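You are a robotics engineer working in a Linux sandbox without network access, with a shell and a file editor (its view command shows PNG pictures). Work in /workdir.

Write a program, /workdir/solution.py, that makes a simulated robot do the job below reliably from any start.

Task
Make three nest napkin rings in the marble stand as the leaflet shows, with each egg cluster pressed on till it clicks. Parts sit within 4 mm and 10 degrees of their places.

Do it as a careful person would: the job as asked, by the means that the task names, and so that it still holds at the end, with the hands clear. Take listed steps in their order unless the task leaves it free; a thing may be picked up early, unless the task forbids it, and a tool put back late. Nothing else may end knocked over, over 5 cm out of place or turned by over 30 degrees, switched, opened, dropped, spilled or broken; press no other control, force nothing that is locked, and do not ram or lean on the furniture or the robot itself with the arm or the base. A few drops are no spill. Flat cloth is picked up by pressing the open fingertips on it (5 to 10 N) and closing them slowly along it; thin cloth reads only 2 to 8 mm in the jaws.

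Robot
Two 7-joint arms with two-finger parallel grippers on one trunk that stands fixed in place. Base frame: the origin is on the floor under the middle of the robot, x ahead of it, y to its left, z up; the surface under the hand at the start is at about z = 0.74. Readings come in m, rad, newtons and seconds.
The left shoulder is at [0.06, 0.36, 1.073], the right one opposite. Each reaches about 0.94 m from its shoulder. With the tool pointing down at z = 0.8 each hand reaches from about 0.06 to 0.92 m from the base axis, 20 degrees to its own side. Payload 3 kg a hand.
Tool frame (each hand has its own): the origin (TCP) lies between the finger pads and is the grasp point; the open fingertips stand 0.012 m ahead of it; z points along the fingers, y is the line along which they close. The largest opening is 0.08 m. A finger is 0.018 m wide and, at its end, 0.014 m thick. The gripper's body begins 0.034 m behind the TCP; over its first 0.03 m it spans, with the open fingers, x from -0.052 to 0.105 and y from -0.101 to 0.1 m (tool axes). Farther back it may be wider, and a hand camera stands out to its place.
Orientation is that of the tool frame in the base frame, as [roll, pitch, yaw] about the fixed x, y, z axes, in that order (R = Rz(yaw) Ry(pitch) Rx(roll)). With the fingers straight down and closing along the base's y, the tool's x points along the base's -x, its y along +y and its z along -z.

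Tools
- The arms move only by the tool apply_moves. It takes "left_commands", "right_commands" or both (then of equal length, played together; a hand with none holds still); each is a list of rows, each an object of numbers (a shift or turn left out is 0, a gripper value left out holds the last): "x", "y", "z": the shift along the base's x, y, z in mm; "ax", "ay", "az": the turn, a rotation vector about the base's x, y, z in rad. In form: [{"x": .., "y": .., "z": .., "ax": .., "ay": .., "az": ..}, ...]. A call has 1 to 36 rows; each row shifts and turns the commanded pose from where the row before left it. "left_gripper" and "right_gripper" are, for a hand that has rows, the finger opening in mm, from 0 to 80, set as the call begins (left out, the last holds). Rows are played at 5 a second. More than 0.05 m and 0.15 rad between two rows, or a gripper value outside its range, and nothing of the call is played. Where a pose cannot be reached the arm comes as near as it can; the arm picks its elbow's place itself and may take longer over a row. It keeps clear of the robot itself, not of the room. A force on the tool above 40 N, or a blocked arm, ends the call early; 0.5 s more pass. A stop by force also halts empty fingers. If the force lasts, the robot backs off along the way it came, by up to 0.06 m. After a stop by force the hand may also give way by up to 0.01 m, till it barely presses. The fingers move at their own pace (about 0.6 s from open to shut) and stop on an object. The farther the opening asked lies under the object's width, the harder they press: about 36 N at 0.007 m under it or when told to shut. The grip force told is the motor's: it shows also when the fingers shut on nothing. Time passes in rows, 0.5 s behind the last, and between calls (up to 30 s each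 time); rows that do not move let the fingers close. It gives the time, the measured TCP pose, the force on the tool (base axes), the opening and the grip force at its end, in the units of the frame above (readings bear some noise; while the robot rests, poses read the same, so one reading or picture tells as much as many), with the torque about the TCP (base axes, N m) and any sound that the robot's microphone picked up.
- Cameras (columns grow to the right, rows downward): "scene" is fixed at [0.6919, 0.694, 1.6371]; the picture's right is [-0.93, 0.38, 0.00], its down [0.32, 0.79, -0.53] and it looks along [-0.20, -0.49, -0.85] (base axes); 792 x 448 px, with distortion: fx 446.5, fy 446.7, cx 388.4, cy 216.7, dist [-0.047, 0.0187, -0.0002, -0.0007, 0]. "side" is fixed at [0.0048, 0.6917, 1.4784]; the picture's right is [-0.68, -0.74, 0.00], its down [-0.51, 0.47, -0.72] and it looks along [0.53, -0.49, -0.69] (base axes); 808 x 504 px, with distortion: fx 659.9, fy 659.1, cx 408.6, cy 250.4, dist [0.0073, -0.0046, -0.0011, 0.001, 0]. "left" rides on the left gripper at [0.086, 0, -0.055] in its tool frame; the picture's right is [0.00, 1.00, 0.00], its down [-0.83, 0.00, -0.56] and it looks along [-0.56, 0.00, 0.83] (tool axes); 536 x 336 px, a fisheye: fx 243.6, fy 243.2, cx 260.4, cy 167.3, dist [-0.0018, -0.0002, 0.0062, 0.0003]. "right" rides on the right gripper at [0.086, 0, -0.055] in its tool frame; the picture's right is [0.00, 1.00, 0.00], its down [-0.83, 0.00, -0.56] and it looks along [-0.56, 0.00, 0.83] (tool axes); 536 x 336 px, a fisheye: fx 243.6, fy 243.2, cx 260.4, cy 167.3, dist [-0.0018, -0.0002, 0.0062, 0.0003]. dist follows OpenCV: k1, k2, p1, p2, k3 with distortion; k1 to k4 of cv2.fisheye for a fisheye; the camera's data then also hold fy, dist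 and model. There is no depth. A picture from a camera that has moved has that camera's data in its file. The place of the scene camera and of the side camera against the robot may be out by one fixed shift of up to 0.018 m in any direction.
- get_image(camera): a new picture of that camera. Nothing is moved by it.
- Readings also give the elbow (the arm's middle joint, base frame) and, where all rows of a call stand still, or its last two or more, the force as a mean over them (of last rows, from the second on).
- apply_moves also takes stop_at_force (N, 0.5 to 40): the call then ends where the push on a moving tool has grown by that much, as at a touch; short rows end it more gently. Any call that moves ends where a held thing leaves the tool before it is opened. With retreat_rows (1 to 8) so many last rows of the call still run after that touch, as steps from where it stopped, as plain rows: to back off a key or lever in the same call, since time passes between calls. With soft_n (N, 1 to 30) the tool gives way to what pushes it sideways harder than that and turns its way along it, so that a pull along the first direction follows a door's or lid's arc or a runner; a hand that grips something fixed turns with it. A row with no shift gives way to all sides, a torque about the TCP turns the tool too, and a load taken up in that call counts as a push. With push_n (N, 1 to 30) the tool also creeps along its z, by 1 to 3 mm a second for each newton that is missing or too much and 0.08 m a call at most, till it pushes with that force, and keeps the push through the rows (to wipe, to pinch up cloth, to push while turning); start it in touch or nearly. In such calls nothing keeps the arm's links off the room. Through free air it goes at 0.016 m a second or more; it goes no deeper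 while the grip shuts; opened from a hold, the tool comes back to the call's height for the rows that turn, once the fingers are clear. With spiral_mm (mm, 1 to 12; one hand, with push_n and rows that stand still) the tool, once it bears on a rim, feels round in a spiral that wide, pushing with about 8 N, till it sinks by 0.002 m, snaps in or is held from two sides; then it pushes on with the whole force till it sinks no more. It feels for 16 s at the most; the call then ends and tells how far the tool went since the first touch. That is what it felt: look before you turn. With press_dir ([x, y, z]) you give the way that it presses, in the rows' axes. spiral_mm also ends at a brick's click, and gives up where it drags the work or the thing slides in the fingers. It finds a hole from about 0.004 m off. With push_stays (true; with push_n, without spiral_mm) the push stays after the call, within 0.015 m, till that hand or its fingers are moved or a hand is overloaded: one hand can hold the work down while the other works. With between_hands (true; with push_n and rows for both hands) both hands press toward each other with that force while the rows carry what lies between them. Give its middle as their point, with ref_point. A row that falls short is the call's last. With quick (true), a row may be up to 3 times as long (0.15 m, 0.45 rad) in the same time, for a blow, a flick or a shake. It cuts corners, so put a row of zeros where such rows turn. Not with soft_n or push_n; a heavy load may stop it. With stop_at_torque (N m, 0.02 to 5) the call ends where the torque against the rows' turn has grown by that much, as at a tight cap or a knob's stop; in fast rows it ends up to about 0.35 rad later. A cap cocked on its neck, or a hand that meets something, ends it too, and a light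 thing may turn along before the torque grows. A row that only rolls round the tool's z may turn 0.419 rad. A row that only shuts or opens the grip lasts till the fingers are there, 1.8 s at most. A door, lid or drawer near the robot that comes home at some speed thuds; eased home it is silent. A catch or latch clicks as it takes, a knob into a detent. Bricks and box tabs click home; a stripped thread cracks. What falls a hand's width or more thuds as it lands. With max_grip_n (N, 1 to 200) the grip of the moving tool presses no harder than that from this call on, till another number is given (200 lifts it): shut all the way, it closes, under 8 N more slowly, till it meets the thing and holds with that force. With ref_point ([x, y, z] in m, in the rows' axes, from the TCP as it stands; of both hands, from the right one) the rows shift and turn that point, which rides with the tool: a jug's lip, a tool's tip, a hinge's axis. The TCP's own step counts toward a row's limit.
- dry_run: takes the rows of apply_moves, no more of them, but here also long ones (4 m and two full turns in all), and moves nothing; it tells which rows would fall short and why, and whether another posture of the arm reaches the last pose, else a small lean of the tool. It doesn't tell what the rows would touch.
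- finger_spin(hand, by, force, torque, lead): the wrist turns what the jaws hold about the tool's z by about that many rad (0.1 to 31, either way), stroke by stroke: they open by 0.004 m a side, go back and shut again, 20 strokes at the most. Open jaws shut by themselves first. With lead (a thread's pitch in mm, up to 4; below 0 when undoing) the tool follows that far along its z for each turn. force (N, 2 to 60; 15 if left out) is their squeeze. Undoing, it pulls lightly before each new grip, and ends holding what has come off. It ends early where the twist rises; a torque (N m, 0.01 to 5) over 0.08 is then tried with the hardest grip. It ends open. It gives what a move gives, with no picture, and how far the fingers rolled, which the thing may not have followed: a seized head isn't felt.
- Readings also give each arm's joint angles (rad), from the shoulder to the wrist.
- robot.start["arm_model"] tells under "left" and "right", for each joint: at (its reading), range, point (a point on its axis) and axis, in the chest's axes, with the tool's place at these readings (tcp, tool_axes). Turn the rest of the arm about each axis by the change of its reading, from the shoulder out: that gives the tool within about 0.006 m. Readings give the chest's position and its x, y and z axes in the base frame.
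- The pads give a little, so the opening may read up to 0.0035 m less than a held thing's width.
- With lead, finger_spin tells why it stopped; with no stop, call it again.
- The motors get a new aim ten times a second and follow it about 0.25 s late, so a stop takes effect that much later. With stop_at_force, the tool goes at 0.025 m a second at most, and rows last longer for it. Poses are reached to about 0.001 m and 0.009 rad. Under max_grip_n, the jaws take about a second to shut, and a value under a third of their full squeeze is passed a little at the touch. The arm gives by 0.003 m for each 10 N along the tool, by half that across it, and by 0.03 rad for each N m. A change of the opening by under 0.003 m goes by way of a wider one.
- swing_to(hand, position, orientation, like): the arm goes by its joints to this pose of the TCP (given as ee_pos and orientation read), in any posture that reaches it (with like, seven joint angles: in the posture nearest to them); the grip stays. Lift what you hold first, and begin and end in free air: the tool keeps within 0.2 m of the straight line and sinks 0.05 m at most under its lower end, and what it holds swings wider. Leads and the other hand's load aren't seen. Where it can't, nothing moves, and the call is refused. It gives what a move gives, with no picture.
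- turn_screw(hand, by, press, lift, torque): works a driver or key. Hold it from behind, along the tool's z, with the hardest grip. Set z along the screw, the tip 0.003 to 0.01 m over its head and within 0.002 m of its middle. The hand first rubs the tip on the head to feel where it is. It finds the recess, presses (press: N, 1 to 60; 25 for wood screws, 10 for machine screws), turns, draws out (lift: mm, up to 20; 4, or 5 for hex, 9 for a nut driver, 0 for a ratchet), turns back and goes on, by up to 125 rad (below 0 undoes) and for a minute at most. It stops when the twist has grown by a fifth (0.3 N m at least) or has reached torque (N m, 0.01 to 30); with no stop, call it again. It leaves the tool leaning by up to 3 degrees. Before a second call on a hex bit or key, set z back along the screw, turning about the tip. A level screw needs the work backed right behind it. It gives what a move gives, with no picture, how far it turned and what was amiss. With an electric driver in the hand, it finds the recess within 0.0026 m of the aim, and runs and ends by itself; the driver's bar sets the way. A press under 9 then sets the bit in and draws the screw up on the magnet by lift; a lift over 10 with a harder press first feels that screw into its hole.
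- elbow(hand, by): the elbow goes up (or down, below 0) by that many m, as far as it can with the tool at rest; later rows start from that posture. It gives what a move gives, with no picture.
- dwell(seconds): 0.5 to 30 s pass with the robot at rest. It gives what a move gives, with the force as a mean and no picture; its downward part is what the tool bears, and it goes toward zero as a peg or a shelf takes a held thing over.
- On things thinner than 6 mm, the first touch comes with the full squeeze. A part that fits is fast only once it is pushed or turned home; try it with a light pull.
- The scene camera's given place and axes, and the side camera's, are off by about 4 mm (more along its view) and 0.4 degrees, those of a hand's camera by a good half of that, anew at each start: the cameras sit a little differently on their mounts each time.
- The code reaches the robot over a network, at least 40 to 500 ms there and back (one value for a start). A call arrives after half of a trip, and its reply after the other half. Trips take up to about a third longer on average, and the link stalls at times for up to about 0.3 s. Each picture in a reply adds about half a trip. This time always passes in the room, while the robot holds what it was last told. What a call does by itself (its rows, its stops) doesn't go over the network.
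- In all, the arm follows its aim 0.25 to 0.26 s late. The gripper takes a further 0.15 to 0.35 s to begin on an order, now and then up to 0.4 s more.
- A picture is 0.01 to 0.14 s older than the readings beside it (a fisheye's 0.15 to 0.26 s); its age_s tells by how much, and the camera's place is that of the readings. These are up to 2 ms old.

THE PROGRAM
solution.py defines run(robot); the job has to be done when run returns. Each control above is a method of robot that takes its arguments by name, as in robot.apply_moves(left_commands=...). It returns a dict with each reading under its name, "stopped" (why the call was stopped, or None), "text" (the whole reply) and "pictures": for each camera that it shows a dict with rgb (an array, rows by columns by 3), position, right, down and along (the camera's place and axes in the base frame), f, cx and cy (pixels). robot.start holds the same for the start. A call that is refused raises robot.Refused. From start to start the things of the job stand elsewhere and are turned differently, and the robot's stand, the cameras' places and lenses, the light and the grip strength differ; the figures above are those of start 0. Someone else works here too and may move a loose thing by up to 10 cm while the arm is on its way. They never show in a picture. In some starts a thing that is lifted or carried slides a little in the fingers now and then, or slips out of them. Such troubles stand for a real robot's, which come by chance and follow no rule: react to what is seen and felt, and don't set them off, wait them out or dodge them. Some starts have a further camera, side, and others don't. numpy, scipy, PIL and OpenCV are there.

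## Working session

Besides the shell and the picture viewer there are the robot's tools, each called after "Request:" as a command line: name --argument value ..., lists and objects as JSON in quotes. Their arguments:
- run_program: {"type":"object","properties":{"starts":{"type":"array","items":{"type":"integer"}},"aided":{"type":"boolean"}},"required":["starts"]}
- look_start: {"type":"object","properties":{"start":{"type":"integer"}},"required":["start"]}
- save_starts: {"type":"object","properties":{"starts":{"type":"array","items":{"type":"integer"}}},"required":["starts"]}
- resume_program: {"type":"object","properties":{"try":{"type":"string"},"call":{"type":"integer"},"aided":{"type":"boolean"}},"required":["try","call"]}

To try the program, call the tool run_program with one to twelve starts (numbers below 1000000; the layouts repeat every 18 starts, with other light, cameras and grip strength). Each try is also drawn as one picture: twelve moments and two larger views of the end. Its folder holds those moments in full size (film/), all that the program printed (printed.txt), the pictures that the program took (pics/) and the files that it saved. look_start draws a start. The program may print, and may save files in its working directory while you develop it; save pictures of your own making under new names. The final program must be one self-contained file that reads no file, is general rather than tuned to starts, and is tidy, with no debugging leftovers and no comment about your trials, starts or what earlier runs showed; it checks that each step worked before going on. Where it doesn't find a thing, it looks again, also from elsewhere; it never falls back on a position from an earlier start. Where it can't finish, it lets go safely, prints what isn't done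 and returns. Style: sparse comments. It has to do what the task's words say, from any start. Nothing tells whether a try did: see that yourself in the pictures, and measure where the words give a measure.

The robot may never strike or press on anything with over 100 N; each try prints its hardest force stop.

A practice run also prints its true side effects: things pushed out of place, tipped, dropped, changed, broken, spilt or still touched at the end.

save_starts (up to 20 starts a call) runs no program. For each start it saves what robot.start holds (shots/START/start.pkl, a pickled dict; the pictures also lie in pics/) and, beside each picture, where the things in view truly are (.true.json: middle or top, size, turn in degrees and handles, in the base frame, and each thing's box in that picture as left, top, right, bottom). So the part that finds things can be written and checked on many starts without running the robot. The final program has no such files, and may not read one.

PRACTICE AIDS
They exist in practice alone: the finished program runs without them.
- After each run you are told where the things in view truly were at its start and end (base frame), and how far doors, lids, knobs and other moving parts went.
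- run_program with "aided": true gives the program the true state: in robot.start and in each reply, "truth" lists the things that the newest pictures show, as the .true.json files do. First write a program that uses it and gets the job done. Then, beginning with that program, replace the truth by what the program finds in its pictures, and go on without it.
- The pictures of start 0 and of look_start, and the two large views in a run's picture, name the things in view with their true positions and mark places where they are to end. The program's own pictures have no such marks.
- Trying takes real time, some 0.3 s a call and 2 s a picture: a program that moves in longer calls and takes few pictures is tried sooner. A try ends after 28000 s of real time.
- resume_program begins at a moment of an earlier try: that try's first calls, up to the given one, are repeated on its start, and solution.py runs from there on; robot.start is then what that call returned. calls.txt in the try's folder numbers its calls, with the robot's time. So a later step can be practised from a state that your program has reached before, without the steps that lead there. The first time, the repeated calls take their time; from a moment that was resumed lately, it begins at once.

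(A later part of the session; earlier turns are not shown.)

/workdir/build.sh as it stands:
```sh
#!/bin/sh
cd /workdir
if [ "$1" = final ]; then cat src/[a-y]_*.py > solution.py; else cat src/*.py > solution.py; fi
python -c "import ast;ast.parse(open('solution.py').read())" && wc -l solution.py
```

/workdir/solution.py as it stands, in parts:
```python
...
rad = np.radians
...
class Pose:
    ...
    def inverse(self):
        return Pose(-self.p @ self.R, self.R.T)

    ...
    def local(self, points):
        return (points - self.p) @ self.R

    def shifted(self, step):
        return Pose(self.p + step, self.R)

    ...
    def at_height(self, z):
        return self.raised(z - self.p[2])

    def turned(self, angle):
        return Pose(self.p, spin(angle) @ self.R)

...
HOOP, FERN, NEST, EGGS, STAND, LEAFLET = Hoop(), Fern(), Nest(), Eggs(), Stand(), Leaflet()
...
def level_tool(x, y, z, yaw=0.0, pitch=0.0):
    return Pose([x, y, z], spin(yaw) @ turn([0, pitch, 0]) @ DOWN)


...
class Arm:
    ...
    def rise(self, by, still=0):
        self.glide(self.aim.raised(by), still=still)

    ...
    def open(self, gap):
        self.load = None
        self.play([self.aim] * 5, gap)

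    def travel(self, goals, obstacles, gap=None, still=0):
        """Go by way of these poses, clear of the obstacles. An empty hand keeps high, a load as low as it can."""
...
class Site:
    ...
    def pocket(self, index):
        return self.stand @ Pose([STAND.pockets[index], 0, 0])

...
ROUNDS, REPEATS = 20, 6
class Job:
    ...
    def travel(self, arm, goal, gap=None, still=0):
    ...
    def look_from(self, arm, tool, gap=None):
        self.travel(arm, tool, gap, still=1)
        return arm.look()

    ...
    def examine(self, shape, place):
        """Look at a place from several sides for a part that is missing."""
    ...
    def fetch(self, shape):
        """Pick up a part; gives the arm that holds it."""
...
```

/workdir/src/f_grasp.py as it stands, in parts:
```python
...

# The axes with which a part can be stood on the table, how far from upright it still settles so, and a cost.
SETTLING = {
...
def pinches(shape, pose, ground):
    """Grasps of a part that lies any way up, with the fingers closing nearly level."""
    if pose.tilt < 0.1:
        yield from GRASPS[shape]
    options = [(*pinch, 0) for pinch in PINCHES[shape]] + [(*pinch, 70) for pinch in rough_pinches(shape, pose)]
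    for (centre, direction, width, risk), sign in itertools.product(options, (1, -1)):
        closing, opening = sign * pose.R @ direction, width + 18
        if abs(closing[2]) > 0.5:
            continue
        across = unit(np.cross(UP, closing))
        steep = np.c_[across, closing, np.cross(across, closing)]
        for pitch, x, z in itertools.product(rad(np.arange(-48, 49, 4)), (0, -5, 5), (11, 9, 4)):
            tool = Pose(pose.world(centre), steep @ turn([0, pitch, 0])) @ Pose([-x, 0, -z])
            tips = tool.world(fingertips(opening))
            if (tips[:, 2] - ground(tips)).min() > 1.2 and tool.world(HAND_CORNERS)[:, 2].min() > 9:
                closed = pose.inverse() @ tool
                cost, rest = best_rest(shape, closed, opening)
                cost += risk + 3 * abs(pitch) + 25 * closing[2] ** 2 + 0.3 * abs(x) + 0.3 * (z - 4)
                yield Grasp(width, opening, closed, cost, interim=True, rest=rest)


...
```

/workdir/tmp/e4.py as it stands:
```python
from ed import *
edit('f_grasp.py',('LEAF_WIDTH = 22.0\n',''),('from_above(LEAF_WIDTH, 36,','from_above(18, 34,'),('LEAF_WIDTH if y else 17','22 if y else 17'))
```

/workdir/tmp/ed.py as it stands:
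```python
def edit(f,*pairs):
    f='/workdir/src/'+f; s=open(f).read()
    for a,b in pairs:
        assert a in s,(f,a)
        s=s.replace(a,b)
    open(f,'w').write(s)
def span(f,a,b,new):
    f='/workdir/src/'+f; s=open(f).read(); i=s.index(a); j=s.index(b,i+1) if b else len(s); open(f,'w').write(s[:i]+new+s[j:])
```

```bash
cd /workdir/runs; for r in 87 89 90; do echo "== $r"; grep -B14 "didn't get hold" 031_start$r/log.txt | grep -E "manages|stop_at|max_grip|SETBACK" | sed 's/q3.*elb [-0-9.]*//' | cut -c1-150; grep -A1 "TUMBLED fern" 031_start$r/log.txt | grep -v -E "TUMBLED|--"; done; echo; grep -B8 "didn't get to where" 031_start90/log.txt | sed 's/q3.*elb [-0-9.]*//' | cut -c1-200; grep "GRIP egg" 031_start*/log.txt | grep -v "tilt 0.0 [lr]" | cut -c1-220
```

```text
== 87
[253 463s] manages True left [498.4 311.7  22.4] yaw 18.9 tilt 11.3
[254 463s] manages True left [488.  308.   20.9] yaw -159.6 tilt 15.9
[255 463s] manages True left [495.8 311.   23.3] yaw 22.0 tilt 22.5
[256 463s] manages True left [497.1 311.4  23. ] yaw -159.6 tilt 15.9
[257 463s] manages True left [490.2 309.4  24.4] yaw 17.4 tilt 11.3
[258 463s] manages True left [489.  308.5  21.8] yaw -161.1 tilt 11.3
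[264 490s]     l 21 [  0.    0.  -60.1] {'stop_at_force': 4} -> [493.5 310.6 762.9] gap 40.1 F [-0.1, -0.4, -0.4]   
[265 494s]     l 7 [0. 0. 0.] {'max_grip_n': 20, 'left_gripper': 0.0} -> [493.5 310.7 762.9] gap 0.0 F [0.4, 0.3, 0.2]   
[266 496s] SETBACK the fingers didn't get hold of the fern
      0.61 [570.2 330.5  23.1] yaw 106.2 tilt 1.1 
      0.69 [521.8 317.7  13.6] yaw -71.8 tilt 15.1 
      0.68 [522.7 315.7  13.1] yaw -60.8 tilt 14.8 
      0.71 [527.   74.5   1.1] yaw 73.9 tilt 0.4 
== 89
[326 644s] manages True left [586.6 253.   20.3] yaw -177.1 tilt 21.4
[327 644s] manages True left [588.2 253.4  22.7] yaw -178.8 tilt 11.1
[328 644s] manages True left [611.8 254.1  27.9] yaw 4.2 tilt 29.0
[329 644s] manages True left [584.6 253.2  21.6] yaw 4.2 tilt 29.0
[330 644s] manages True left [593.1 253.5  23.4] yaw 1.2 tilt 11.1
[331 644s] manages True left [583.2 253.3  22. ] yaw 1.2 tilt 11.1
[332 644s] manages True left [586.7 253.3  22.4] yaw -177.7 tilt 17.7
[333 644s] manages True left [591.3 253.3  22. ] yaw 2.9 tilt 21.4
[337 659s]     l 21 [  0.    0.  -60.1] {'stop_at_force': 4} -> [586.4 252.5 760.1] gap 39.5 F [-0.2, 0.8, 0.1]   
[338 662s]     l 7 [0. 0. 0.] {'max_grip_n': 20, 'left_gripper': 0.0} -> [586.3 252.5 760.2] gap 0.1 F [-0.3, 0.0, 0.3]   
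[339 664s] SETBACK the fingers didn't get hold of the fern
[447 804s] manages True left [615.1 252.2  27.6] yaw 18.5 tilt 22.7
[448 804s] manages True left [588.7 244.3  22.5] yaw 18.5 tilt 22.7
[449 804s] manages True left [582.8 242.7  22.3] yaw -160.6 tilt 26.3
[450 804s] manages True left [608.5 250.4  27.1] yaw 20.3 tilt 29.9
[451 804s] manages True left [609.2 250.6  27.5] yaw -160.6 tilt 26.3
[452 804s] manages True left [610.1 250.5  25.7] yaw 19.4 tilt 26.3
[453 804s] manages True left [606.  249.6  26.6] yaw 17.7 tilt 19.3
[454 804s] manages True left [588.8 244.6  24.2] yaw 17.7 tilt 19.3
[458 820s]     l 21 [  0.   0. -60.] {'stop_at_force': 4} -> [584.7 243.2 762.2] gap 40.2 F [0.6, 0.2, 0.3]   
[459 824s]     l 7 [0. 0. 0.] {'max_grip_n': 20, 'left_gripper': 0.0} -> [584.  243.2 762.1] gap 0.0 F [0.1, 0.4, 0.5]   
[460 825s] SETBACK the fingers didn't get hold of the fern
[569 965s] manages True left [588.4 244.5  22.8] yaw -161.6 tilt 22.6
[570 965s] manages True left [614.8 252.3  28. ] yaw -161.6 tilt 22.6
[571 965s] manages True left [581.9 242.7  22.4] yaw -159.9 tilt 29.9
[572 965s] manages True left [608.3 250.5  27.5] yaw -159.9 tilt 29.9
[573 965s] manages True left [609.8 250.6  26.1] yaw -160.8 tilt 26.2
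[574 965s] manages True left [579.3 241.9  21.9] yaw -162.5 tilt 19.2
[580 989s]     l 21 [  0.    0.  -60.2] {'stop_at_force': 4} -> [584.2 242.8 763.6] gap 40.2 F [-0.1, -0.2, -0.7]   
[581 992s]     l 7 [0. 0. 0.] {'max_grip_n': 20, 'left_gripper': 0.0} -> [584.2 242.9 763.6] gap 0.0 F [0.1, 0.0, 0.5]   
[582 994s] SETBACK the fingers didn't get hold of the fern
      0.67 [667.9 244.9  23.3] yaw 88.1 tilt 1.0 
      0.69 [618.1 252.2  13.5] yaw -89.9 tilt 15.4 
      0.72 [615.1 249.2  12.8] yaw -75.4 tilt 15.3 
      0.69 [614.9 249.4  13.1] yaw -75.5 tilt 15.2 
== 90
[203 442s] manages False left [368.7 292.2  38.9] yaw -108.8 tilt 44.0
[204 442s] manages False left [368.5 291.5  38.6] yaw -108.8 tilt 48.0
[205 442s] manages True right [368.7 292.2  38.9] yaw -108.8 tilt 44.0
[206 442s] manages True right [368.5 291.5  38.6] yaw -108.8 tilt 48.0
[207 442s] manages True right [378.8 322.5  36.3] yaw 118.5 tilt 0.5
[208 442s] manages False left [378.8 322.5  36.3] yaw -61.5 tilt 0.5
[214 467s]     r 21 [  0.    0.  -60.1] {'stop_at_force': 4} -> [368.2 291.1 778.8] gap 39.7 F [0.0, 0.0, -1.1]   
[215 470s]     r 7 [0. 0. 0.] {'max_grip_n': 20, 'right_gripper': 0.0} -> [368.2 290.9 778.7] gap 0.0 F [0.0, 0.4, -0.3]   
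[216 472s] SETBACK the fingers didn't get hold of the fern
      0.57 [378.8 322.7  22.8] yaw 161.5 tilt 0.5 
      0.61 [394.4 367.9  14.6] yaw 153.8 tilt 15.1 
      0.57 [416.6 388.8   8.2] yaw -40.4 tilt 15.0 
      0.66 [501.   73.8   0. ] yaw 39.8 tilt 0.2 

[1472 2450s] manages True left [380.1 517.6  17.3] yaw 27.9 tilt 24.0
[1473 2450s] manages True left [376.  515.4  17.4] yaw 28.0 tilt 20.0
[1474 2450s] manages True left [379.4 517.2  19.2] yaw 27.9 tilt 24.0
[1475 2458s]     l 16 [-71.4 119.8   0. ] {'left_gripper': 49.0} -> [446.  396.3 890.4] gap 48.7 F [0.2, 0.2, 0.3]   
[1476 2462s]     l 16 [-71.6 119.7   3. ] {'left_gripper': 49.0} -> [375.3 514.8 893.7] gap 48.7 F [-1.4, 0.6, -0.3]   
[1477 2464s]     l 5 [ -0.2  -0.2 -75.6] {} -> [375.2 515.3 818.1] gap 48.7 F [0.5, 0.2, -0.6]   
[1478 2466s]     l 3 [-0.1 -0.1  0. ] {} -> [375.  515.1 818.2] gap 48.7 F [-1.2, 0.8, 0.0]   
[1479 2467s]     l 21 [  0.    0.  -60.1] {'stop_at_force': 4} -> [375.6 515.9 807.7] gap 48.7 F [0.3, 0.8, 0.4]   ['left hand out of reach, approached as far as the arm can: row 5 (row 5: joint 3, 4,
[1479 2467s] SETBACK the left hand didn't get to where it was sent
031_start87/log.txt:[960 2195s] GRIP egg cluster [669.1 291.6  12.5] yaw 12.8 tilt 92.6 left width 31 cost 21.2 rest [5.5 0.4 5.6] yaw 0.0 tilt 28.6 tool [684.6 294.2  15.8] yaw -170.7 tilt 16.0
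031_start88/log.txt:[1447 3655s] GRIP egg cluster [409.9 224.3  14.6] yaw -17.0 tilt 100.3 left width 28.680075425947244 cost 163.4 rest [ 5.9 -8.9 11.2] yaw 18.4 tilt 65.8 tool [424.7 228.2  20.7] yaw 60.0 tilt 44.0
031_start88/log.txt:[1725 4401s] GRIP egg cluster [516.3 -29.7  11.7] yaw 59.3 tilt 91.6 right width 31 cost 78.5 rest [7.7 0.4 7.8] yaw 0.0 tilt 41.6 tool [517.2 -12.7  17. ] yaw 87.6 tilt 20.0
031_start90/log.txt:[1722 3188s] GRIP egg cluster [391.  523.5  12.5] yaw -126.0 tilt 92.8 left width 31 cost 20.5 rest [4.7 0.4 4.8] yaw 0.0 tilt 24.3 tool [377.7 516.2  17.3] yaw -152.9 tilt 40.0
031_start90/log.txt:[2122 4100s] GRIP egg cluster [456.2 383.3  24.7] yaw -68.1 tilt 178.0 left width 27.5 cost 117.7 rest [-10.8  -3.5  19.5] yaw -109.2 tilt 108.1 tool [454.6 387.9  21.3] yaw -99.0 tilt 24.1
031_start90/log.txt:[2224 4291s] GRIP egg cluster [515.1 106.4  12.4] yaw 112.1 tilt 91.1 right width 31 cost 82.4 rest [8.8 0.4 8.8] yaw 0.0 tilt 49.1 tool [515.  122.   18.2] yaw 90.0 tilt 12.0
031_start90/log.txt:[2320 4457s] GRIP egg cluster [523.9 128.3  12.7] yaw 83.3 tilt 92.3 left width 31 cost 78.9 rest [7.8 0.4 7.9] yaw 0.0 tilt 42.3 tool [527.7 144.9  17.8] yaw 76.9 tilt 20.0
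```

```bash
cd /workdir; cd tmp; cat > e17.py <<'E'
from ed import *
edit('f_grasp.py',
("        for pitch, x, z in itertools.product(rad(np.arange(-48, 49, 4)), (0, -5, 5), (11, 9, 4)):",
 "        for pitch, x, z in itertools.product(rad(np.arange(-48, 49, 4)), (0, -5, 5), SHALLOWNESS):"),
("0.3 * abs(x) + 0.3 * (z - 4)","0.3 * abs(x) + SHALLOWNESS[z]"),
("# The axes with which a part can be stood","""# The cost of holding a part so far ahead of the TCP.
SHALLOWNESS = {4: 0, 9: 4, 11: 60}

# The axes with which a part can be stood"""))
E
python e17.py; cat > gapdata_tail.py <<'E'

class _Done(Exception): pass
def _experiment(robot):
    seed = int(abs(robot.start['right_ee_pos'][0]) * 1e4 + robot.start['pictures']['left']['rgb'].sum() % 1000)
    rng = np.random.default_rng(seed); fetch = Job.fetch
    def dfetch(job, shape):
        if shape is not EGGS: return fetch(job, shape)
        for index, sign in ((0, 1), (2, -1), (1, int(rng.choice([-1, 1])))):
            try:
                arm = fetch(job, shape)
                seats = [job.site.pocket(index).turned(a) for a in (0, np.pi, 1.5, -1.5)]
                tools = [s.shifted(job.site.stand.R[:, 0] * sign * rng.uniform(26, 33)).at_height(94) @ arm.held.inverse() for s in seats]
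                job.travel(arm, min(tools, key=arm.strain)); arm.open(arm.grasp.release + 8); arm.rise(40)
            except Setback as e: print(e)
        job.look_from(arm, level_tool(*job.site.stand.p[:2], 220), 80); first = None
        def note(site, shape, views, place):
            _SHOTS[-1]['stray'] = dict(first=views[0].no, last=views[-1].no + 1, truth=t, stand=(site.stand.p, site.stand.R), built=list(site.built), shape=shape.name,
                                       leaflet=(site.leaflet.p, site.leaflet.R), place=place, tag=f"e:,t{t['tilt']:.0f}")
        Site.identify = note
        for t in [t for t in _ST['truth'] if t['name'] == 'egg cluster']:
            c = np.array(t['centre']) * [1000, 1000, 0]; print('egg', job.site.stand.local(c)[:2], t['centre'][2], t['tilt'])
            for noise in (10, 25):
                try: job.examine(EGGS, c + rng.normal(size=3) * [noise, noise, 0])
                except Setback as e: print(e)
        raise _Done
    Job.fetch = dfetch
    try: _real(robot)
    except _Done: pass
_real = _run; _run = _experiment; REPEATS = 3; ROUNDS = 5
E
cd ..; ./build.sh; cat tmp/gapdata_tail.py >> solution.py
```

```text
1952 solution.py
```

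Request:
run_program --starts '[91,95,96,98]' --aided true

```text
start 91: the program ran to its end; ended at 324 s after 171 calls; force stops 0; side effects: none; picture: runs/032_start91/film.png
truly, at the start (base frame, m): marble stand middle [0.707, 0.064, 0.751], turned -101.0 degrees; steel hoop middle [0.815, 0.051, 0.773], turned 48.0 degrees; fern sprig middle [0.825, 0.354, 0.744], turned 123.0 degrees; twig nest middle [0.592, 0.061, 0.747], turned -6.0 degrees; steel hoop middle [0.583, 0.185, 0.773], turned -83.0 degrees; fern sprig middle [0.805, 0.466, 0.744], turned 98.0 degrees; twig nest middle [0.67, -0.262, 0.747], turned -127.0 degrees; steel hoop middle [0.572, 0.391, 0.773], turned 65.0 degrees; fern sprig middle [0.641, 0.47, 0.744], turned -100.0 degrees; twig nest middle [0.594, -0.053, 0.747], turned -52.0 degrees; egg cluster middle [0.805, -0.12, 0.753], turned -64.0 degrees; egg cluster middle [0.814, -0.028, 0.753], turned -59.0 degrees; egg cluster middle [0.515, 0.007, 0.753], turned 121.0 degrees; leaflet middle [0.962, 0.049, 0.873], turned -89.0 degrees
truly, at the end (base frame, m): marble stand middle [0.707, 0.064, 0.751], turned -101.0 degrees; steel hoop middle [0.687, -0.034, 0.784], turned 78.0 degrees; fern sprig middle [0.453, 0.098, 0.744], turned 34.0 degrees; twig nest middle [0.592, 0.061, 0.747], turned -6.0 degrees; steel hoop middle [0.727, 0.162, 0.784], turned -102.0 degrees; fern sprig middle [0.707, 0.064, 0.803], turned 79.0 degrees; twig nest middle [0.67, -0.262, 0.747], turned -127.0 degrees; steel hoop middle [0.706, 0.064, 0.784], turned 78.0 degrees; fern sprig middle [0.727, 0.162, 0.803], turned -101.0 degrees; twig nest middle [0.594, -0.053, 0.747], turned -52.0 degrees; egg cluster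 middle [0.805, -0.12, 0.753], turned -64.0 degrees; egg cluster middle [0.814, -0.028, 0.753], turned -59.0 degrees; egg cluster middle [0.515, 0.007, 0.753], turned 121.0 degrees
the fern didn't come to rest on the table
the fern didn't come to rest on the table
the fern didn't come to rest on the table
Not done: ring 1 lacks its nest, egg cluster.
Not done: ring 2 lacks its nest, egg cluster.
Not done: ring 3 lacks its fern, nest, egg cluster.
calls 171 pics 38 clock 323.7 cpu 13

start 95: the program ran to its end; ended at 764 s after 357 calls; force stops 0; side effects: none; picture: runs/032_start95/film.png
truly, at the start (base frame, m): marble stand middle [0.601, 0.101, 0.751], turned -90.0 degrees; steel hoop middle [0.454, 0.248, 0.773], turned 129.0 degrees; fern sprig middle [0.745, 0.421, 0.744], turned 0.0 degrees; twig nest middle [0.654, -0.181, 0.747], turned 81.0 degrees; steel hoop middle [0.7, 0.385, 0.773], turned 82.0 degrees; fern sprig middle [0.588, 0.327, 0.744], turned 165.0 degrees; twig nest middle [0.614, -0.308, 0.747], turned -26.0 degrees; steel hoop middle [0.529, 0.07, 0.773], turned 66.0 degrees; fern sprig middle [0.622, 0.474, 0.744], turned 134.0 degrees; twig nest middle [0.694, 0.221, 0.747], turned -82.0 degrees; egg cluster middle [0.533, -0.076, 0.753], turned 85.0 degrees; egg cluster middle [0.512, -0.213, 0.753], turned 8.0 degrees; egg cluster middle [0.697, 0.072, 0.753], turned -16.0 degrees; leaflet middle [0.901, 0.17, 0.873], turned -91.0 degrees
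truly, at the end (base frame, m): marble stand middle [0.601, 0.101, 0.751], turned -90.0 degrees; steel hoop middle [0.602, 0.2, 0.784], turned 90.0 degrees; fern sprig middle [0.602, 0.101, 0.803], turned 89.0 degrees; twig nest middle [0.602, 0.101, 0.814], turned 110.0 degrees; steel hoop middle [0.602, 0.101, 0.784], turned 90.0 degrees; fern sprig middle [0.602, 0.2, 0.803], turned -90.0 degrees; twig nest middle [0.601, 0.2, 0.814], turned 3.0 degrees; steel hoop middle [0.601, 0.001, 0.784], turned 90.0 degrees; fern sprig middle [0.602, 0.001, 0.803], turned -91.0 degrees; twig nest middle [0.601, 0.001, 0.814], turned -141.0 degrees; egg cluster middle [0.662, 0.096, 0.754], turned 67.0 degrees; egg cluster middle [0.651, 0.048, 0.753], turned 0.0 degrees; egg cluster middle [0.617, 0.048, 0.774], turned 149.0 degrees; leaflet middle [0.901, 0.17, 0.873], turned -91.0 degrees
egg [ 4.7 60.1] 0.754 94
egg [52.7 49.3] 0.753 0
egg [52.9 15.3] 0.774 93
calls 357 pics 90 clock 763.6 cpu 21

start 96: the program ran to its end; ended at 937 s after 451 calls; force stops 0; side effects: none; picture: runs/032_start96/film.png
truly, at the start (base frame, m): marble stand middle [0.624, 0.121, 0.751], turned -87.0 degrees; steel hoop middle [0.479, 0.416, 0.773], turned 147.0 degrees; fern sprig middle [0.396, 0.257, 0.744], turned -73.0 degrees; twig nest middle [0.603, -0.133, 0.747], turned -90.0 degrees; steel hoop middle [0.545, 0.341, 0.773], turned -172.0 degrees; fern sprig middle [0.642, 0.398, 0.744], turned 101.0 degrees; twig nest middle [0.508, 0.058, 0.747], turned -4.0 degrees; steel hoop middle [0.727, 0.005, 0.773], turned -106.0 degrees; fern sprig middle [0.508, 0.178, 0.744], turned -172.0 degrees; twig nest middle [0.597, -0.283, 0.747], turned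 -125.0 degrees; egg cluster middle [0.743, -0.243, 0.753], turned -14.0 degrees; egg cluster middle [0.675, -0.116, 0.753], turned -180.0 degrees; egg cluster middle [0.503, -0.253, 0.753], turned 99.0 degrees; leaflet middle [0.898, 0.08, 0.873], turned -90.0 degrees
truly, at the end (base frame, m): marble stand middle [0.624, 0.121, 0.751], turned -87.0 degrees; steel hoop middle [0.619, 0.22, 0.784], turned 93.0 degrees; fern sprig middle [0.624, 0.12, 0.803], turned -87.0 degrees; twig nest middle [0.619, 0.22, 0.814], turned -56.0 degrees; steel hoop middle [0.624, 0.119, 0.784], turned 93.0 degrees; fern sprig middle [0.62, 0.221, 0.803], turned 95.0 degrees; twig nest middle [0.624, 0.119, 0.814], turned -62.0 degrees; steel hoop middle [0.63, 0.022, 0.784], turned -87.0 degrees; fern sprig middle [0.63, 0.022, 0.803], turned -87.0 degrees; twig nest middle [0.63, 0.022, 0.814], turned -101.0 degrees; egg cluster middle [0.646, 0.073, 0.774], turned 165.0 degrees; egg cluster middle [0.778, 0.148, 0.753], turned 156.0 degrees; egg cluster middle [0.448, 0.211, 0.751], turned -153.0 degrees
the nest slipped out of the fingers
exam nest 0.59 t3 274
tw 1; tw -0; tw -0; egg [50.6 19.5] 0.774 93
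egg [-17.1 155.4] 0.753 180
egg [ -98.  -170.7] 0.751 93
calls 451 pics 105 clock 937.0 cpu 31

start 98: the program ran to its end; ended at 703 s after 363 calls; force stops 0; side effects: none; picture: runs/032_start98/film.png
truly, at the start (base frame, m): marble stand middle [0.605, 0.05, 0.751], turned -90.0 degrees; steel hoop middle [0.614, 0.341, 0.773], turned 23.0 degrees; fern sprig middle [0.476, 0.092, 0.744], turned 129.0 degrees; twig nest middle [0.52, -0.014, 0.747], turned -179.0 degrees; steel hoop middle [0.729, 0.041, 0.773], turned -30.0 degrees; fern sprig middle [0.41, 0.257, 0.744], turned 109.0 degrees; twig nest middle [0.704, -0.151, 0.747], turned -70.0 degrees; steel hoop middle [0.69, 0.28, 0.773], turned 178.0 degrees; fern sprig middle [0.527, 0.228, 0.744], turned 90.0 degrees; twig nest middle [0.712, 0.155, 0.747], turned -15.0 degrees; egg cluster middle [0.419, -0.147, 0.753], turned -157.0 degrees; egg cluster middle [0.734, -0.07, 0.753], turned -136.0 degrees; egg cluster middle [0.48, -0.217, 0.753], turned 52.0 degrees; leaflet middle [0.917, 0.062, 0.873], turned -90.0 degrees
truly, at the end (base frame, m): marble stand middle [0.605, 0.05, 0.751], turned -90.0 degrees; steel hoop middle [0.605, -0.051, 0.784], turned -90.0 degrees; fern sprig middle [0.605, 0.15, 0.803], turned -91.0 degrees; twig nest middle [0.605, -0.05, 0.814], turned 61.0 degrees; steel hoop middle [0.605, 0.05, 0.784], turned -90.0 degrees; fern sprig middle [0.605, 0.05, 0.803], turned 90.0 degrees; twig nest middle [0.605, 0.051, 0.814], turned -41.0 degrees; steel hoop middle [0.605, 0.15, 0.784], turned 90.0 degrees; fern sprig middle [0.605, -0.05, 0.803], turned 90.0 degrees; twig nest middle [0.605, 0.15, 0.814], turned -46.0 degrees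; egg cluster middle [0.581, 0.096, 0.774], turned 4.0 degrees; egg cluster middle [0.434, 0.035, 0.754], turned -89.0 degrees; egg cluster middle [0.654, 0.108, 0.751], turned 172.0 degrees; leaflet middle [0.917, 0.062, 0.873], turned -90.0 degrees
egg [-46.3 -22.9] 0.774 93
egg [  14.9 -169.8] 0.754 94
egg [-58.5  50. ] 0.751 93
calls 363 pics 89 clock 702.4 cpu 20
```

```bash
cd /workdir; cp final_v1.py solution.py; ls -la runs/032*/shots.pkl
```

```text
-rw-r--r-- 1 agent agent 20666061 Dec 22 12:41 runs/032_start91/shots.pkl
-rw-r--r-- 1 agent agent 48907830 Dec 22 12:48 runs/032_start95/shots.pkl
-rw-r--r-- 1 agent agent 57050075 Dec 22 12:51 runs/032_start96/shots.pkl
-rw-r--r-- 1 agent agent 48362339 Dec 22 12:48 runs/032_start98/shots.pkl
```

```bash
cd /workdir; n=$(grep -n "GRIP fern" runs/032_start91/log.txt | tail -1 | cut -d: -f1); tail -n +$((n-12)) runs/032_start91/log.txt | sed 's/elb [-0-9.]*//' | cut -c1-230
```

```text
[132 250s]     l 15 [116.1 291.4  -0.2] {'left_gripper': 34.0} -> [822.3 355.3 880.5] gap 34.4 F [0.4, 0.2, 0.3] q3 -0.372   
[133 250s] look 31 left [823.  355.7 140.2] yaw 31.6 tilt 21.8 bias [-1.2  0.  -0.6] [0. 0. 0.]
[133 250s] fit fern [825.7 354.9   0. ] yaw 122.3 tilt 0.0 off [ 0.1 -2.5 -0.1] rot [-0.1  0.  -0.4] score 0.64 e 0.64 c 1.00 n 68
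[134 252s]     l 5 [  1.   -2.6 -56. ] {'left_gripper': 34.0} -> [823.3 352.7 825.8] gap 34.4 F [0.2, -0.5, 0.1] q3 -0.354   
[135 254s]     l 4 [ -0.1   0.1 -26.9] {'left_gripper': 34.0} -> [823.4 352.5 798.3] gap 34.4 F [0.5, 0.1, -1.0] q3 -0.344   
[136 254s] look 32 left [823.9 353.1  57.3] yaw 32.6 tilt 21.9 bias [-0.8  0.2  0. ] [-0.1 -0.  -0. ]
[136 254s] fit fern [824.9 354.7   0. ] yaw 122.6 tilt 0.0 off [ 0.7  0.3 -0.3] rot [-0.1  0.  -0.3] score 0.53 e 0.53 c 1.00 n 64
[136 254s] APPROACH True fern [824.9 354.7   0. ] yaw 122.6 tilt 0.0 left  [822.7 353.3  16. ] yaw 32.6 tilt 22.0
[137 255s]     l 3 [-0.8 -0.2  0. ] {} -> [822.6 353.1 798.6] gap 34.4 F [-0.6, 0.1, -0.9] q3 -0.344   
[138 259s]     l 14 [  0.    0.  -41.4] {'stop_at_force': 4} -> [821.9 353.  755.4] gap 34.4 F [-0.2, -1.3, -1.2] q3 -0.33   
[139 262s]     l 7 [0. 0. 0.] {'max_grip_n': 20, 'left_gripper': 0.0} -> [821.8 353.2 755.5] gap 17.2 F [0.6, -0.2, 1.1] q3 -0.332   
[140 263s]     l 3 [ 0.  0. 12.] {} -> [821.1 352.6 769. ] gap 17.2 F [-0.9, -0.2, 0.4] q3 -0.335   
[140 263s] GRIP fern [824.9 354.7   0. ] yaw 122.6 tilt 0.0 left width 17 cost 7.7 rest [0. 0. 0.] yaw 0.0 tilt 0.0 tool [822.7 353.3  16. ] yaw 32.6 tilt 22.0
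[141 265s]     l 6 [ 0.  0. 66.] {} -> [821.8 353.9 834.3] gap 17.2 F [-0.3, 0.3, -0.2] q3 -0.356   
[143 271s]     l 22 [-241.6 -125.8  -22.9] {} -> [580.6 227.1 811.1] gap 17.2 F [0.4, -0.5, 0.4] q3 -0.473   
[145 277s]     l 22 [ 107.2 -237.1   47. ] {} -> [686.9  -9.4 857.4] gap 17.2 F [0.1, 0.0, -0.7] q3 -0.068   
[146 277s] look 33 left [688.   -9.5 116.1] yaw -11.9 tilt 22.0 bias [-1.   0.1  0.4] [-0.   0.1  0. ]
[146 277s] fit fern [687.1  -9.3 103.9] yaw 78.1 tilt 12.0 off [ 2.4 -0.  -3.4] rot [ 0.1 12.   0. ] score 0.79 e 0.79 c 0.83 n 42
[147 279s]     l 3 [0. 0. 6.] {} -> [687.1  -9.3 863.1] gap 17.2 F [0.7, 0.1, 0.6] q3 -0.066   
[148 284s]     l 23 [-239.8  111.9  -71.7] {} -> [448.3 101.1 792.2] gap 17.2 F [0.6, 0.2, 0.5] q3 0.155   
[149 284s] look 34 left [448.9 101.   51.2] yaw -56.5 tilt 22.0 bias [-0.5  0.5 -0.1] [-0.   0.1 -0.1]
[149 284s] fit fern [448.4 101.8  39. ] yaw 33.5 tilt 12.6 off [ 0.1 -0.  -0.1] rot [0.1 0.6 0.1] score 0.13 e 0.63 c 0.15 n 44
[150 286s]     l 5 [  0.8  -0.4 -27.1] {} -> [448.7 101.9 767.7] gap 17.2 F [0.6, 0.6, -0.2] q3 0.635   
[151 287s]     l 14 [  0.    0.  -20.7] {'stop_at_force': 3} -> [447.8 101.9 768.7] gap 17.2 F [-0.2, -1.0, -0.2] q3 0.578   ['left hand out of reach, approached as far as the arm can: row 2 (row 2: joint 6 at its end (1 is at the
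[151 287s] SETBACK the fern didn't come to rest on the table
[152 289s]     l 4 [ 0.  0. 18.] {} -> [447.7 101.4 786.1] gap 17.2 F [-0.3, -0.6, 0.1] q3 0.611   
[153 291s]     l 6 [0.2 0.5 5.4] {} -> [449.3 101.4 792.6] gap 17.2 F [-0.6, 0.8, -0.4] q3 0.543   
[154 291s] look 35 left [449.5 101.3  51.5] yaw -56.6 tilt 22.4 bias [-0.2  0.2 -0.1] [-0.1  0.1 -0. ]
[154 291s] fit fern [449.7 100.9  38.9] yaw 33.2 tilt 10.2 off [-1.1  0.   0.9] rot [-0.  -1.9 -0.1] score 0.56 e 0.69 c 0.57 n 39
[155 292s]     l 5 [ -0.1   0.3 -26.7] {} -> [448.4 101.6 765.4] gap 17.2 F [-0.5, 0.2, 0.8] q3 0.564   
[156 294s]     l 14 [  0.   0. -20.] {'stop_at_force': 3} -> [449.8 101.5 760.5] gap 17.2 F [-0.1, 0.7, 0.8] q3 0.665   ['left hand out of reach, approached as far as the arm can: row 6 (row 6: joint 6 at its end (1 is at the shou
[156 294s] SETBACK the fern didn't come to rest on the table
[157 296s]     l 4 [ 0.  0. 24.] {} -> [448.6 102.2 784.5] gap 17.2 F [0.4, -0.3, 1.5] q3 0.714   
[158 298s]     l 6 [-1.2  0.6  7.5] {} -> [447.6 102.  791.6] gap 17.2 F [-0.2, -0.1, -0.5] q3 0.613   
[159 298s] look 36 left [448.  101.8  50.7] yaw -56.7 tilt 22.2 bias [-0.5  0.2 -0.2] [-0.  0. -0.]
[159 298s] fit fern [448.  101.6  38.2] yaw 33.3 tilt 11.4 off [ 0.1 -0.  -0.2] rot [-0.   1.  -0.2] score 0.42 e 0.68 c 0.43 n 42
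[160 300s]     l 5 [ -0.    0.3 -26.9] {} -> [447.6 101.9 767.3] gap 17.2 F [-0.1, 0.0, 0.5] q3 0.632   
[161 301s]     l 14 [  0.    0.  -20.6] {'stop_at_force': 3} -> [447.3 102.3 762.6] gap 17.2 F [0.1, 0.0, -0.1] q3 0.679   ['left hand out of reach, approached as far as the arm can: row 5 (row 5: joint 6 at its end (1 is at the s
[161 301s] SETBACK the fern didn't come to rest on the table
[162 303s]     l 4 [ 0.  0. 24.] {} -> [447.4 102.2 786.7] gap 17.2 F [0.0, 0.2, 0.2] q3 0.728   
[163 305s]     l 6 [0.9 0.  5.2] {} -> [448.4 102.3 792.2] gap 17.2 F [-0.3, 0.3, -0.8] q3 0.611   
[164 305s] look 37 left [448.7 102.2  51.7] yaw -56.8 tilt 22.0 bias [-0.5  0.2 -0.6] [-0.1 -0.   0. ]
[164 305s] fit fern [448.6 102.3  39.1] yaw 33.4 tilt 10.9 off [0.4 0.  0. ] rot [-0.1 -0.7 -0.2] score 0.52 e 0.69 c 0.53 n 38
[165 307s]     l 5 [  0.1  -0.3 -27. ] {} -> [449.3 102.7 765.1] gap 17.2 F [0.5, 0.2, -0.6] q3 0.674   
[166 309s]     l 14 [  0.    0.  -20.1] {'stop_at_force': 3} -> [448.5 102.6 757.5] gap 17.2 F [0.3, 0.5, 0.3] q3 0.553   ['left hand out of reach, approached as far as the arm can: row 8 (row 8: joint 6 at its end (1 is at the sh
[166 309s] SETBACK the fern didn't come to rest on the table
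[167 310s]     l 5 [  0.   0. -17.] {'stop_at_force': 3} -> [449.  102.4 755.3] gap 17.2 F [0.7, 0.9, -0.5] q3 0.606  stopped in row 3 (left hand): the force on the tool changed by as much as was asked; the commanded pose now lies
[168 312s]     l 4 [0. 0. 0.] {'left_gripper': 31.0} -> [449.7 102.6 755.4] gap 30.7 F [-1.7, -0.4, 3.3] q3 0.611   
[169 316s]     l 15 [  0.    0.  285.2] {} -> [ 449.5  103.1 1040.3] gap 31.3 F [-0.3, -0.1, -0.7] q3 2.234   
[171 324s]     l 12 [-40.6 219.1 119.5] {} -> [ 380.   470.1 1182.4] gap 31.3 F [-0.7, 0.1, 0.7] q3 -0.33   
```

```bash
cd /workdir; ls; ls src tmp | head -150; wc -l src/*.py; cat build.sh
```

```text
build.sh
final_v1.py
pics
runs
shots
solution.py
src
src_v1
src_v2
src_v3
src_v4
src_v5
start0
tmp
src:
a_shapes.py
b_view.py
c_fit.py
d_find.py
d_stray.py
e_arm.py
f_grasp.py
f_site.py
g_job.py
z_dev.py

tmp:
a.png
b.png
base.py
c75.pkl
cal.py
cam.py
cands.pkl
col.py
det.py
dev.py
drag_tail.py
drop_tail.py
e1.py
e10.py
e11.py
e12.py
e13.py
e14.py
e15.py
e16.py
e17.py
e2.py
e3.py
e4.py
e5.py
e6.py
e7.py
e8.py
e9.py
ed.py
elbow_tail.py
err.py
fin.py
fit.py
gap_tail.py
gapdata_tail.py
geo.py
hoop_tail.py
inject_tail.py
lay.py
m1.py
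mont.py
moved.py
ortho.py
plan.py
q.py
reach_tail.py
rings.pkl
scenes0.png
scenes1.png
sh.py
sol.py
st.py
stray.py
stray_tail.py
strayposes.pkl
strayposes2.pkl
strayposes_old.pkl
surv.py
svs.pkl
t1.py
t10.py
t11.py
t12.py
t13.py
t14.py
t15.py
t16.py
t17.out
t17.py
t17b.out
t18.py
t19.py
t2.py
t20.py
t21.py
t22.py
t3.py
t30.py
t31.py
t32.py
t33.py
t34.py
t35.py
t36.py
t37.py
t38.py
t39.py
t4.py
t40.py
t41.py
t42.py
t43.py
t44.py
t45.py
t46.py
t47.py
t5.py
t6.py
t7.py
t8.py
t9.py
twist_tail.py
  319 src/a_shapes.py
  165 src/b_view.py
  186 src/c_fit.py
  114 src/d_find.py
   88 src/d_stray.py
  234 src/e_arm.py
  136 src/f_grasp.py
  193 src/f_site.py
  448 src/g_job.py
   69 src/z_dev.py
 1952 total
#!/bin/sh
cd /workdir
if [ "$1" = final ]; then cat src/[a-y]_*.py > solution.py; else cat src/*.py > solution.py; fi
python -c "import ast;ast.parse(open('solution.py').read())" && wc -l solution.py
```

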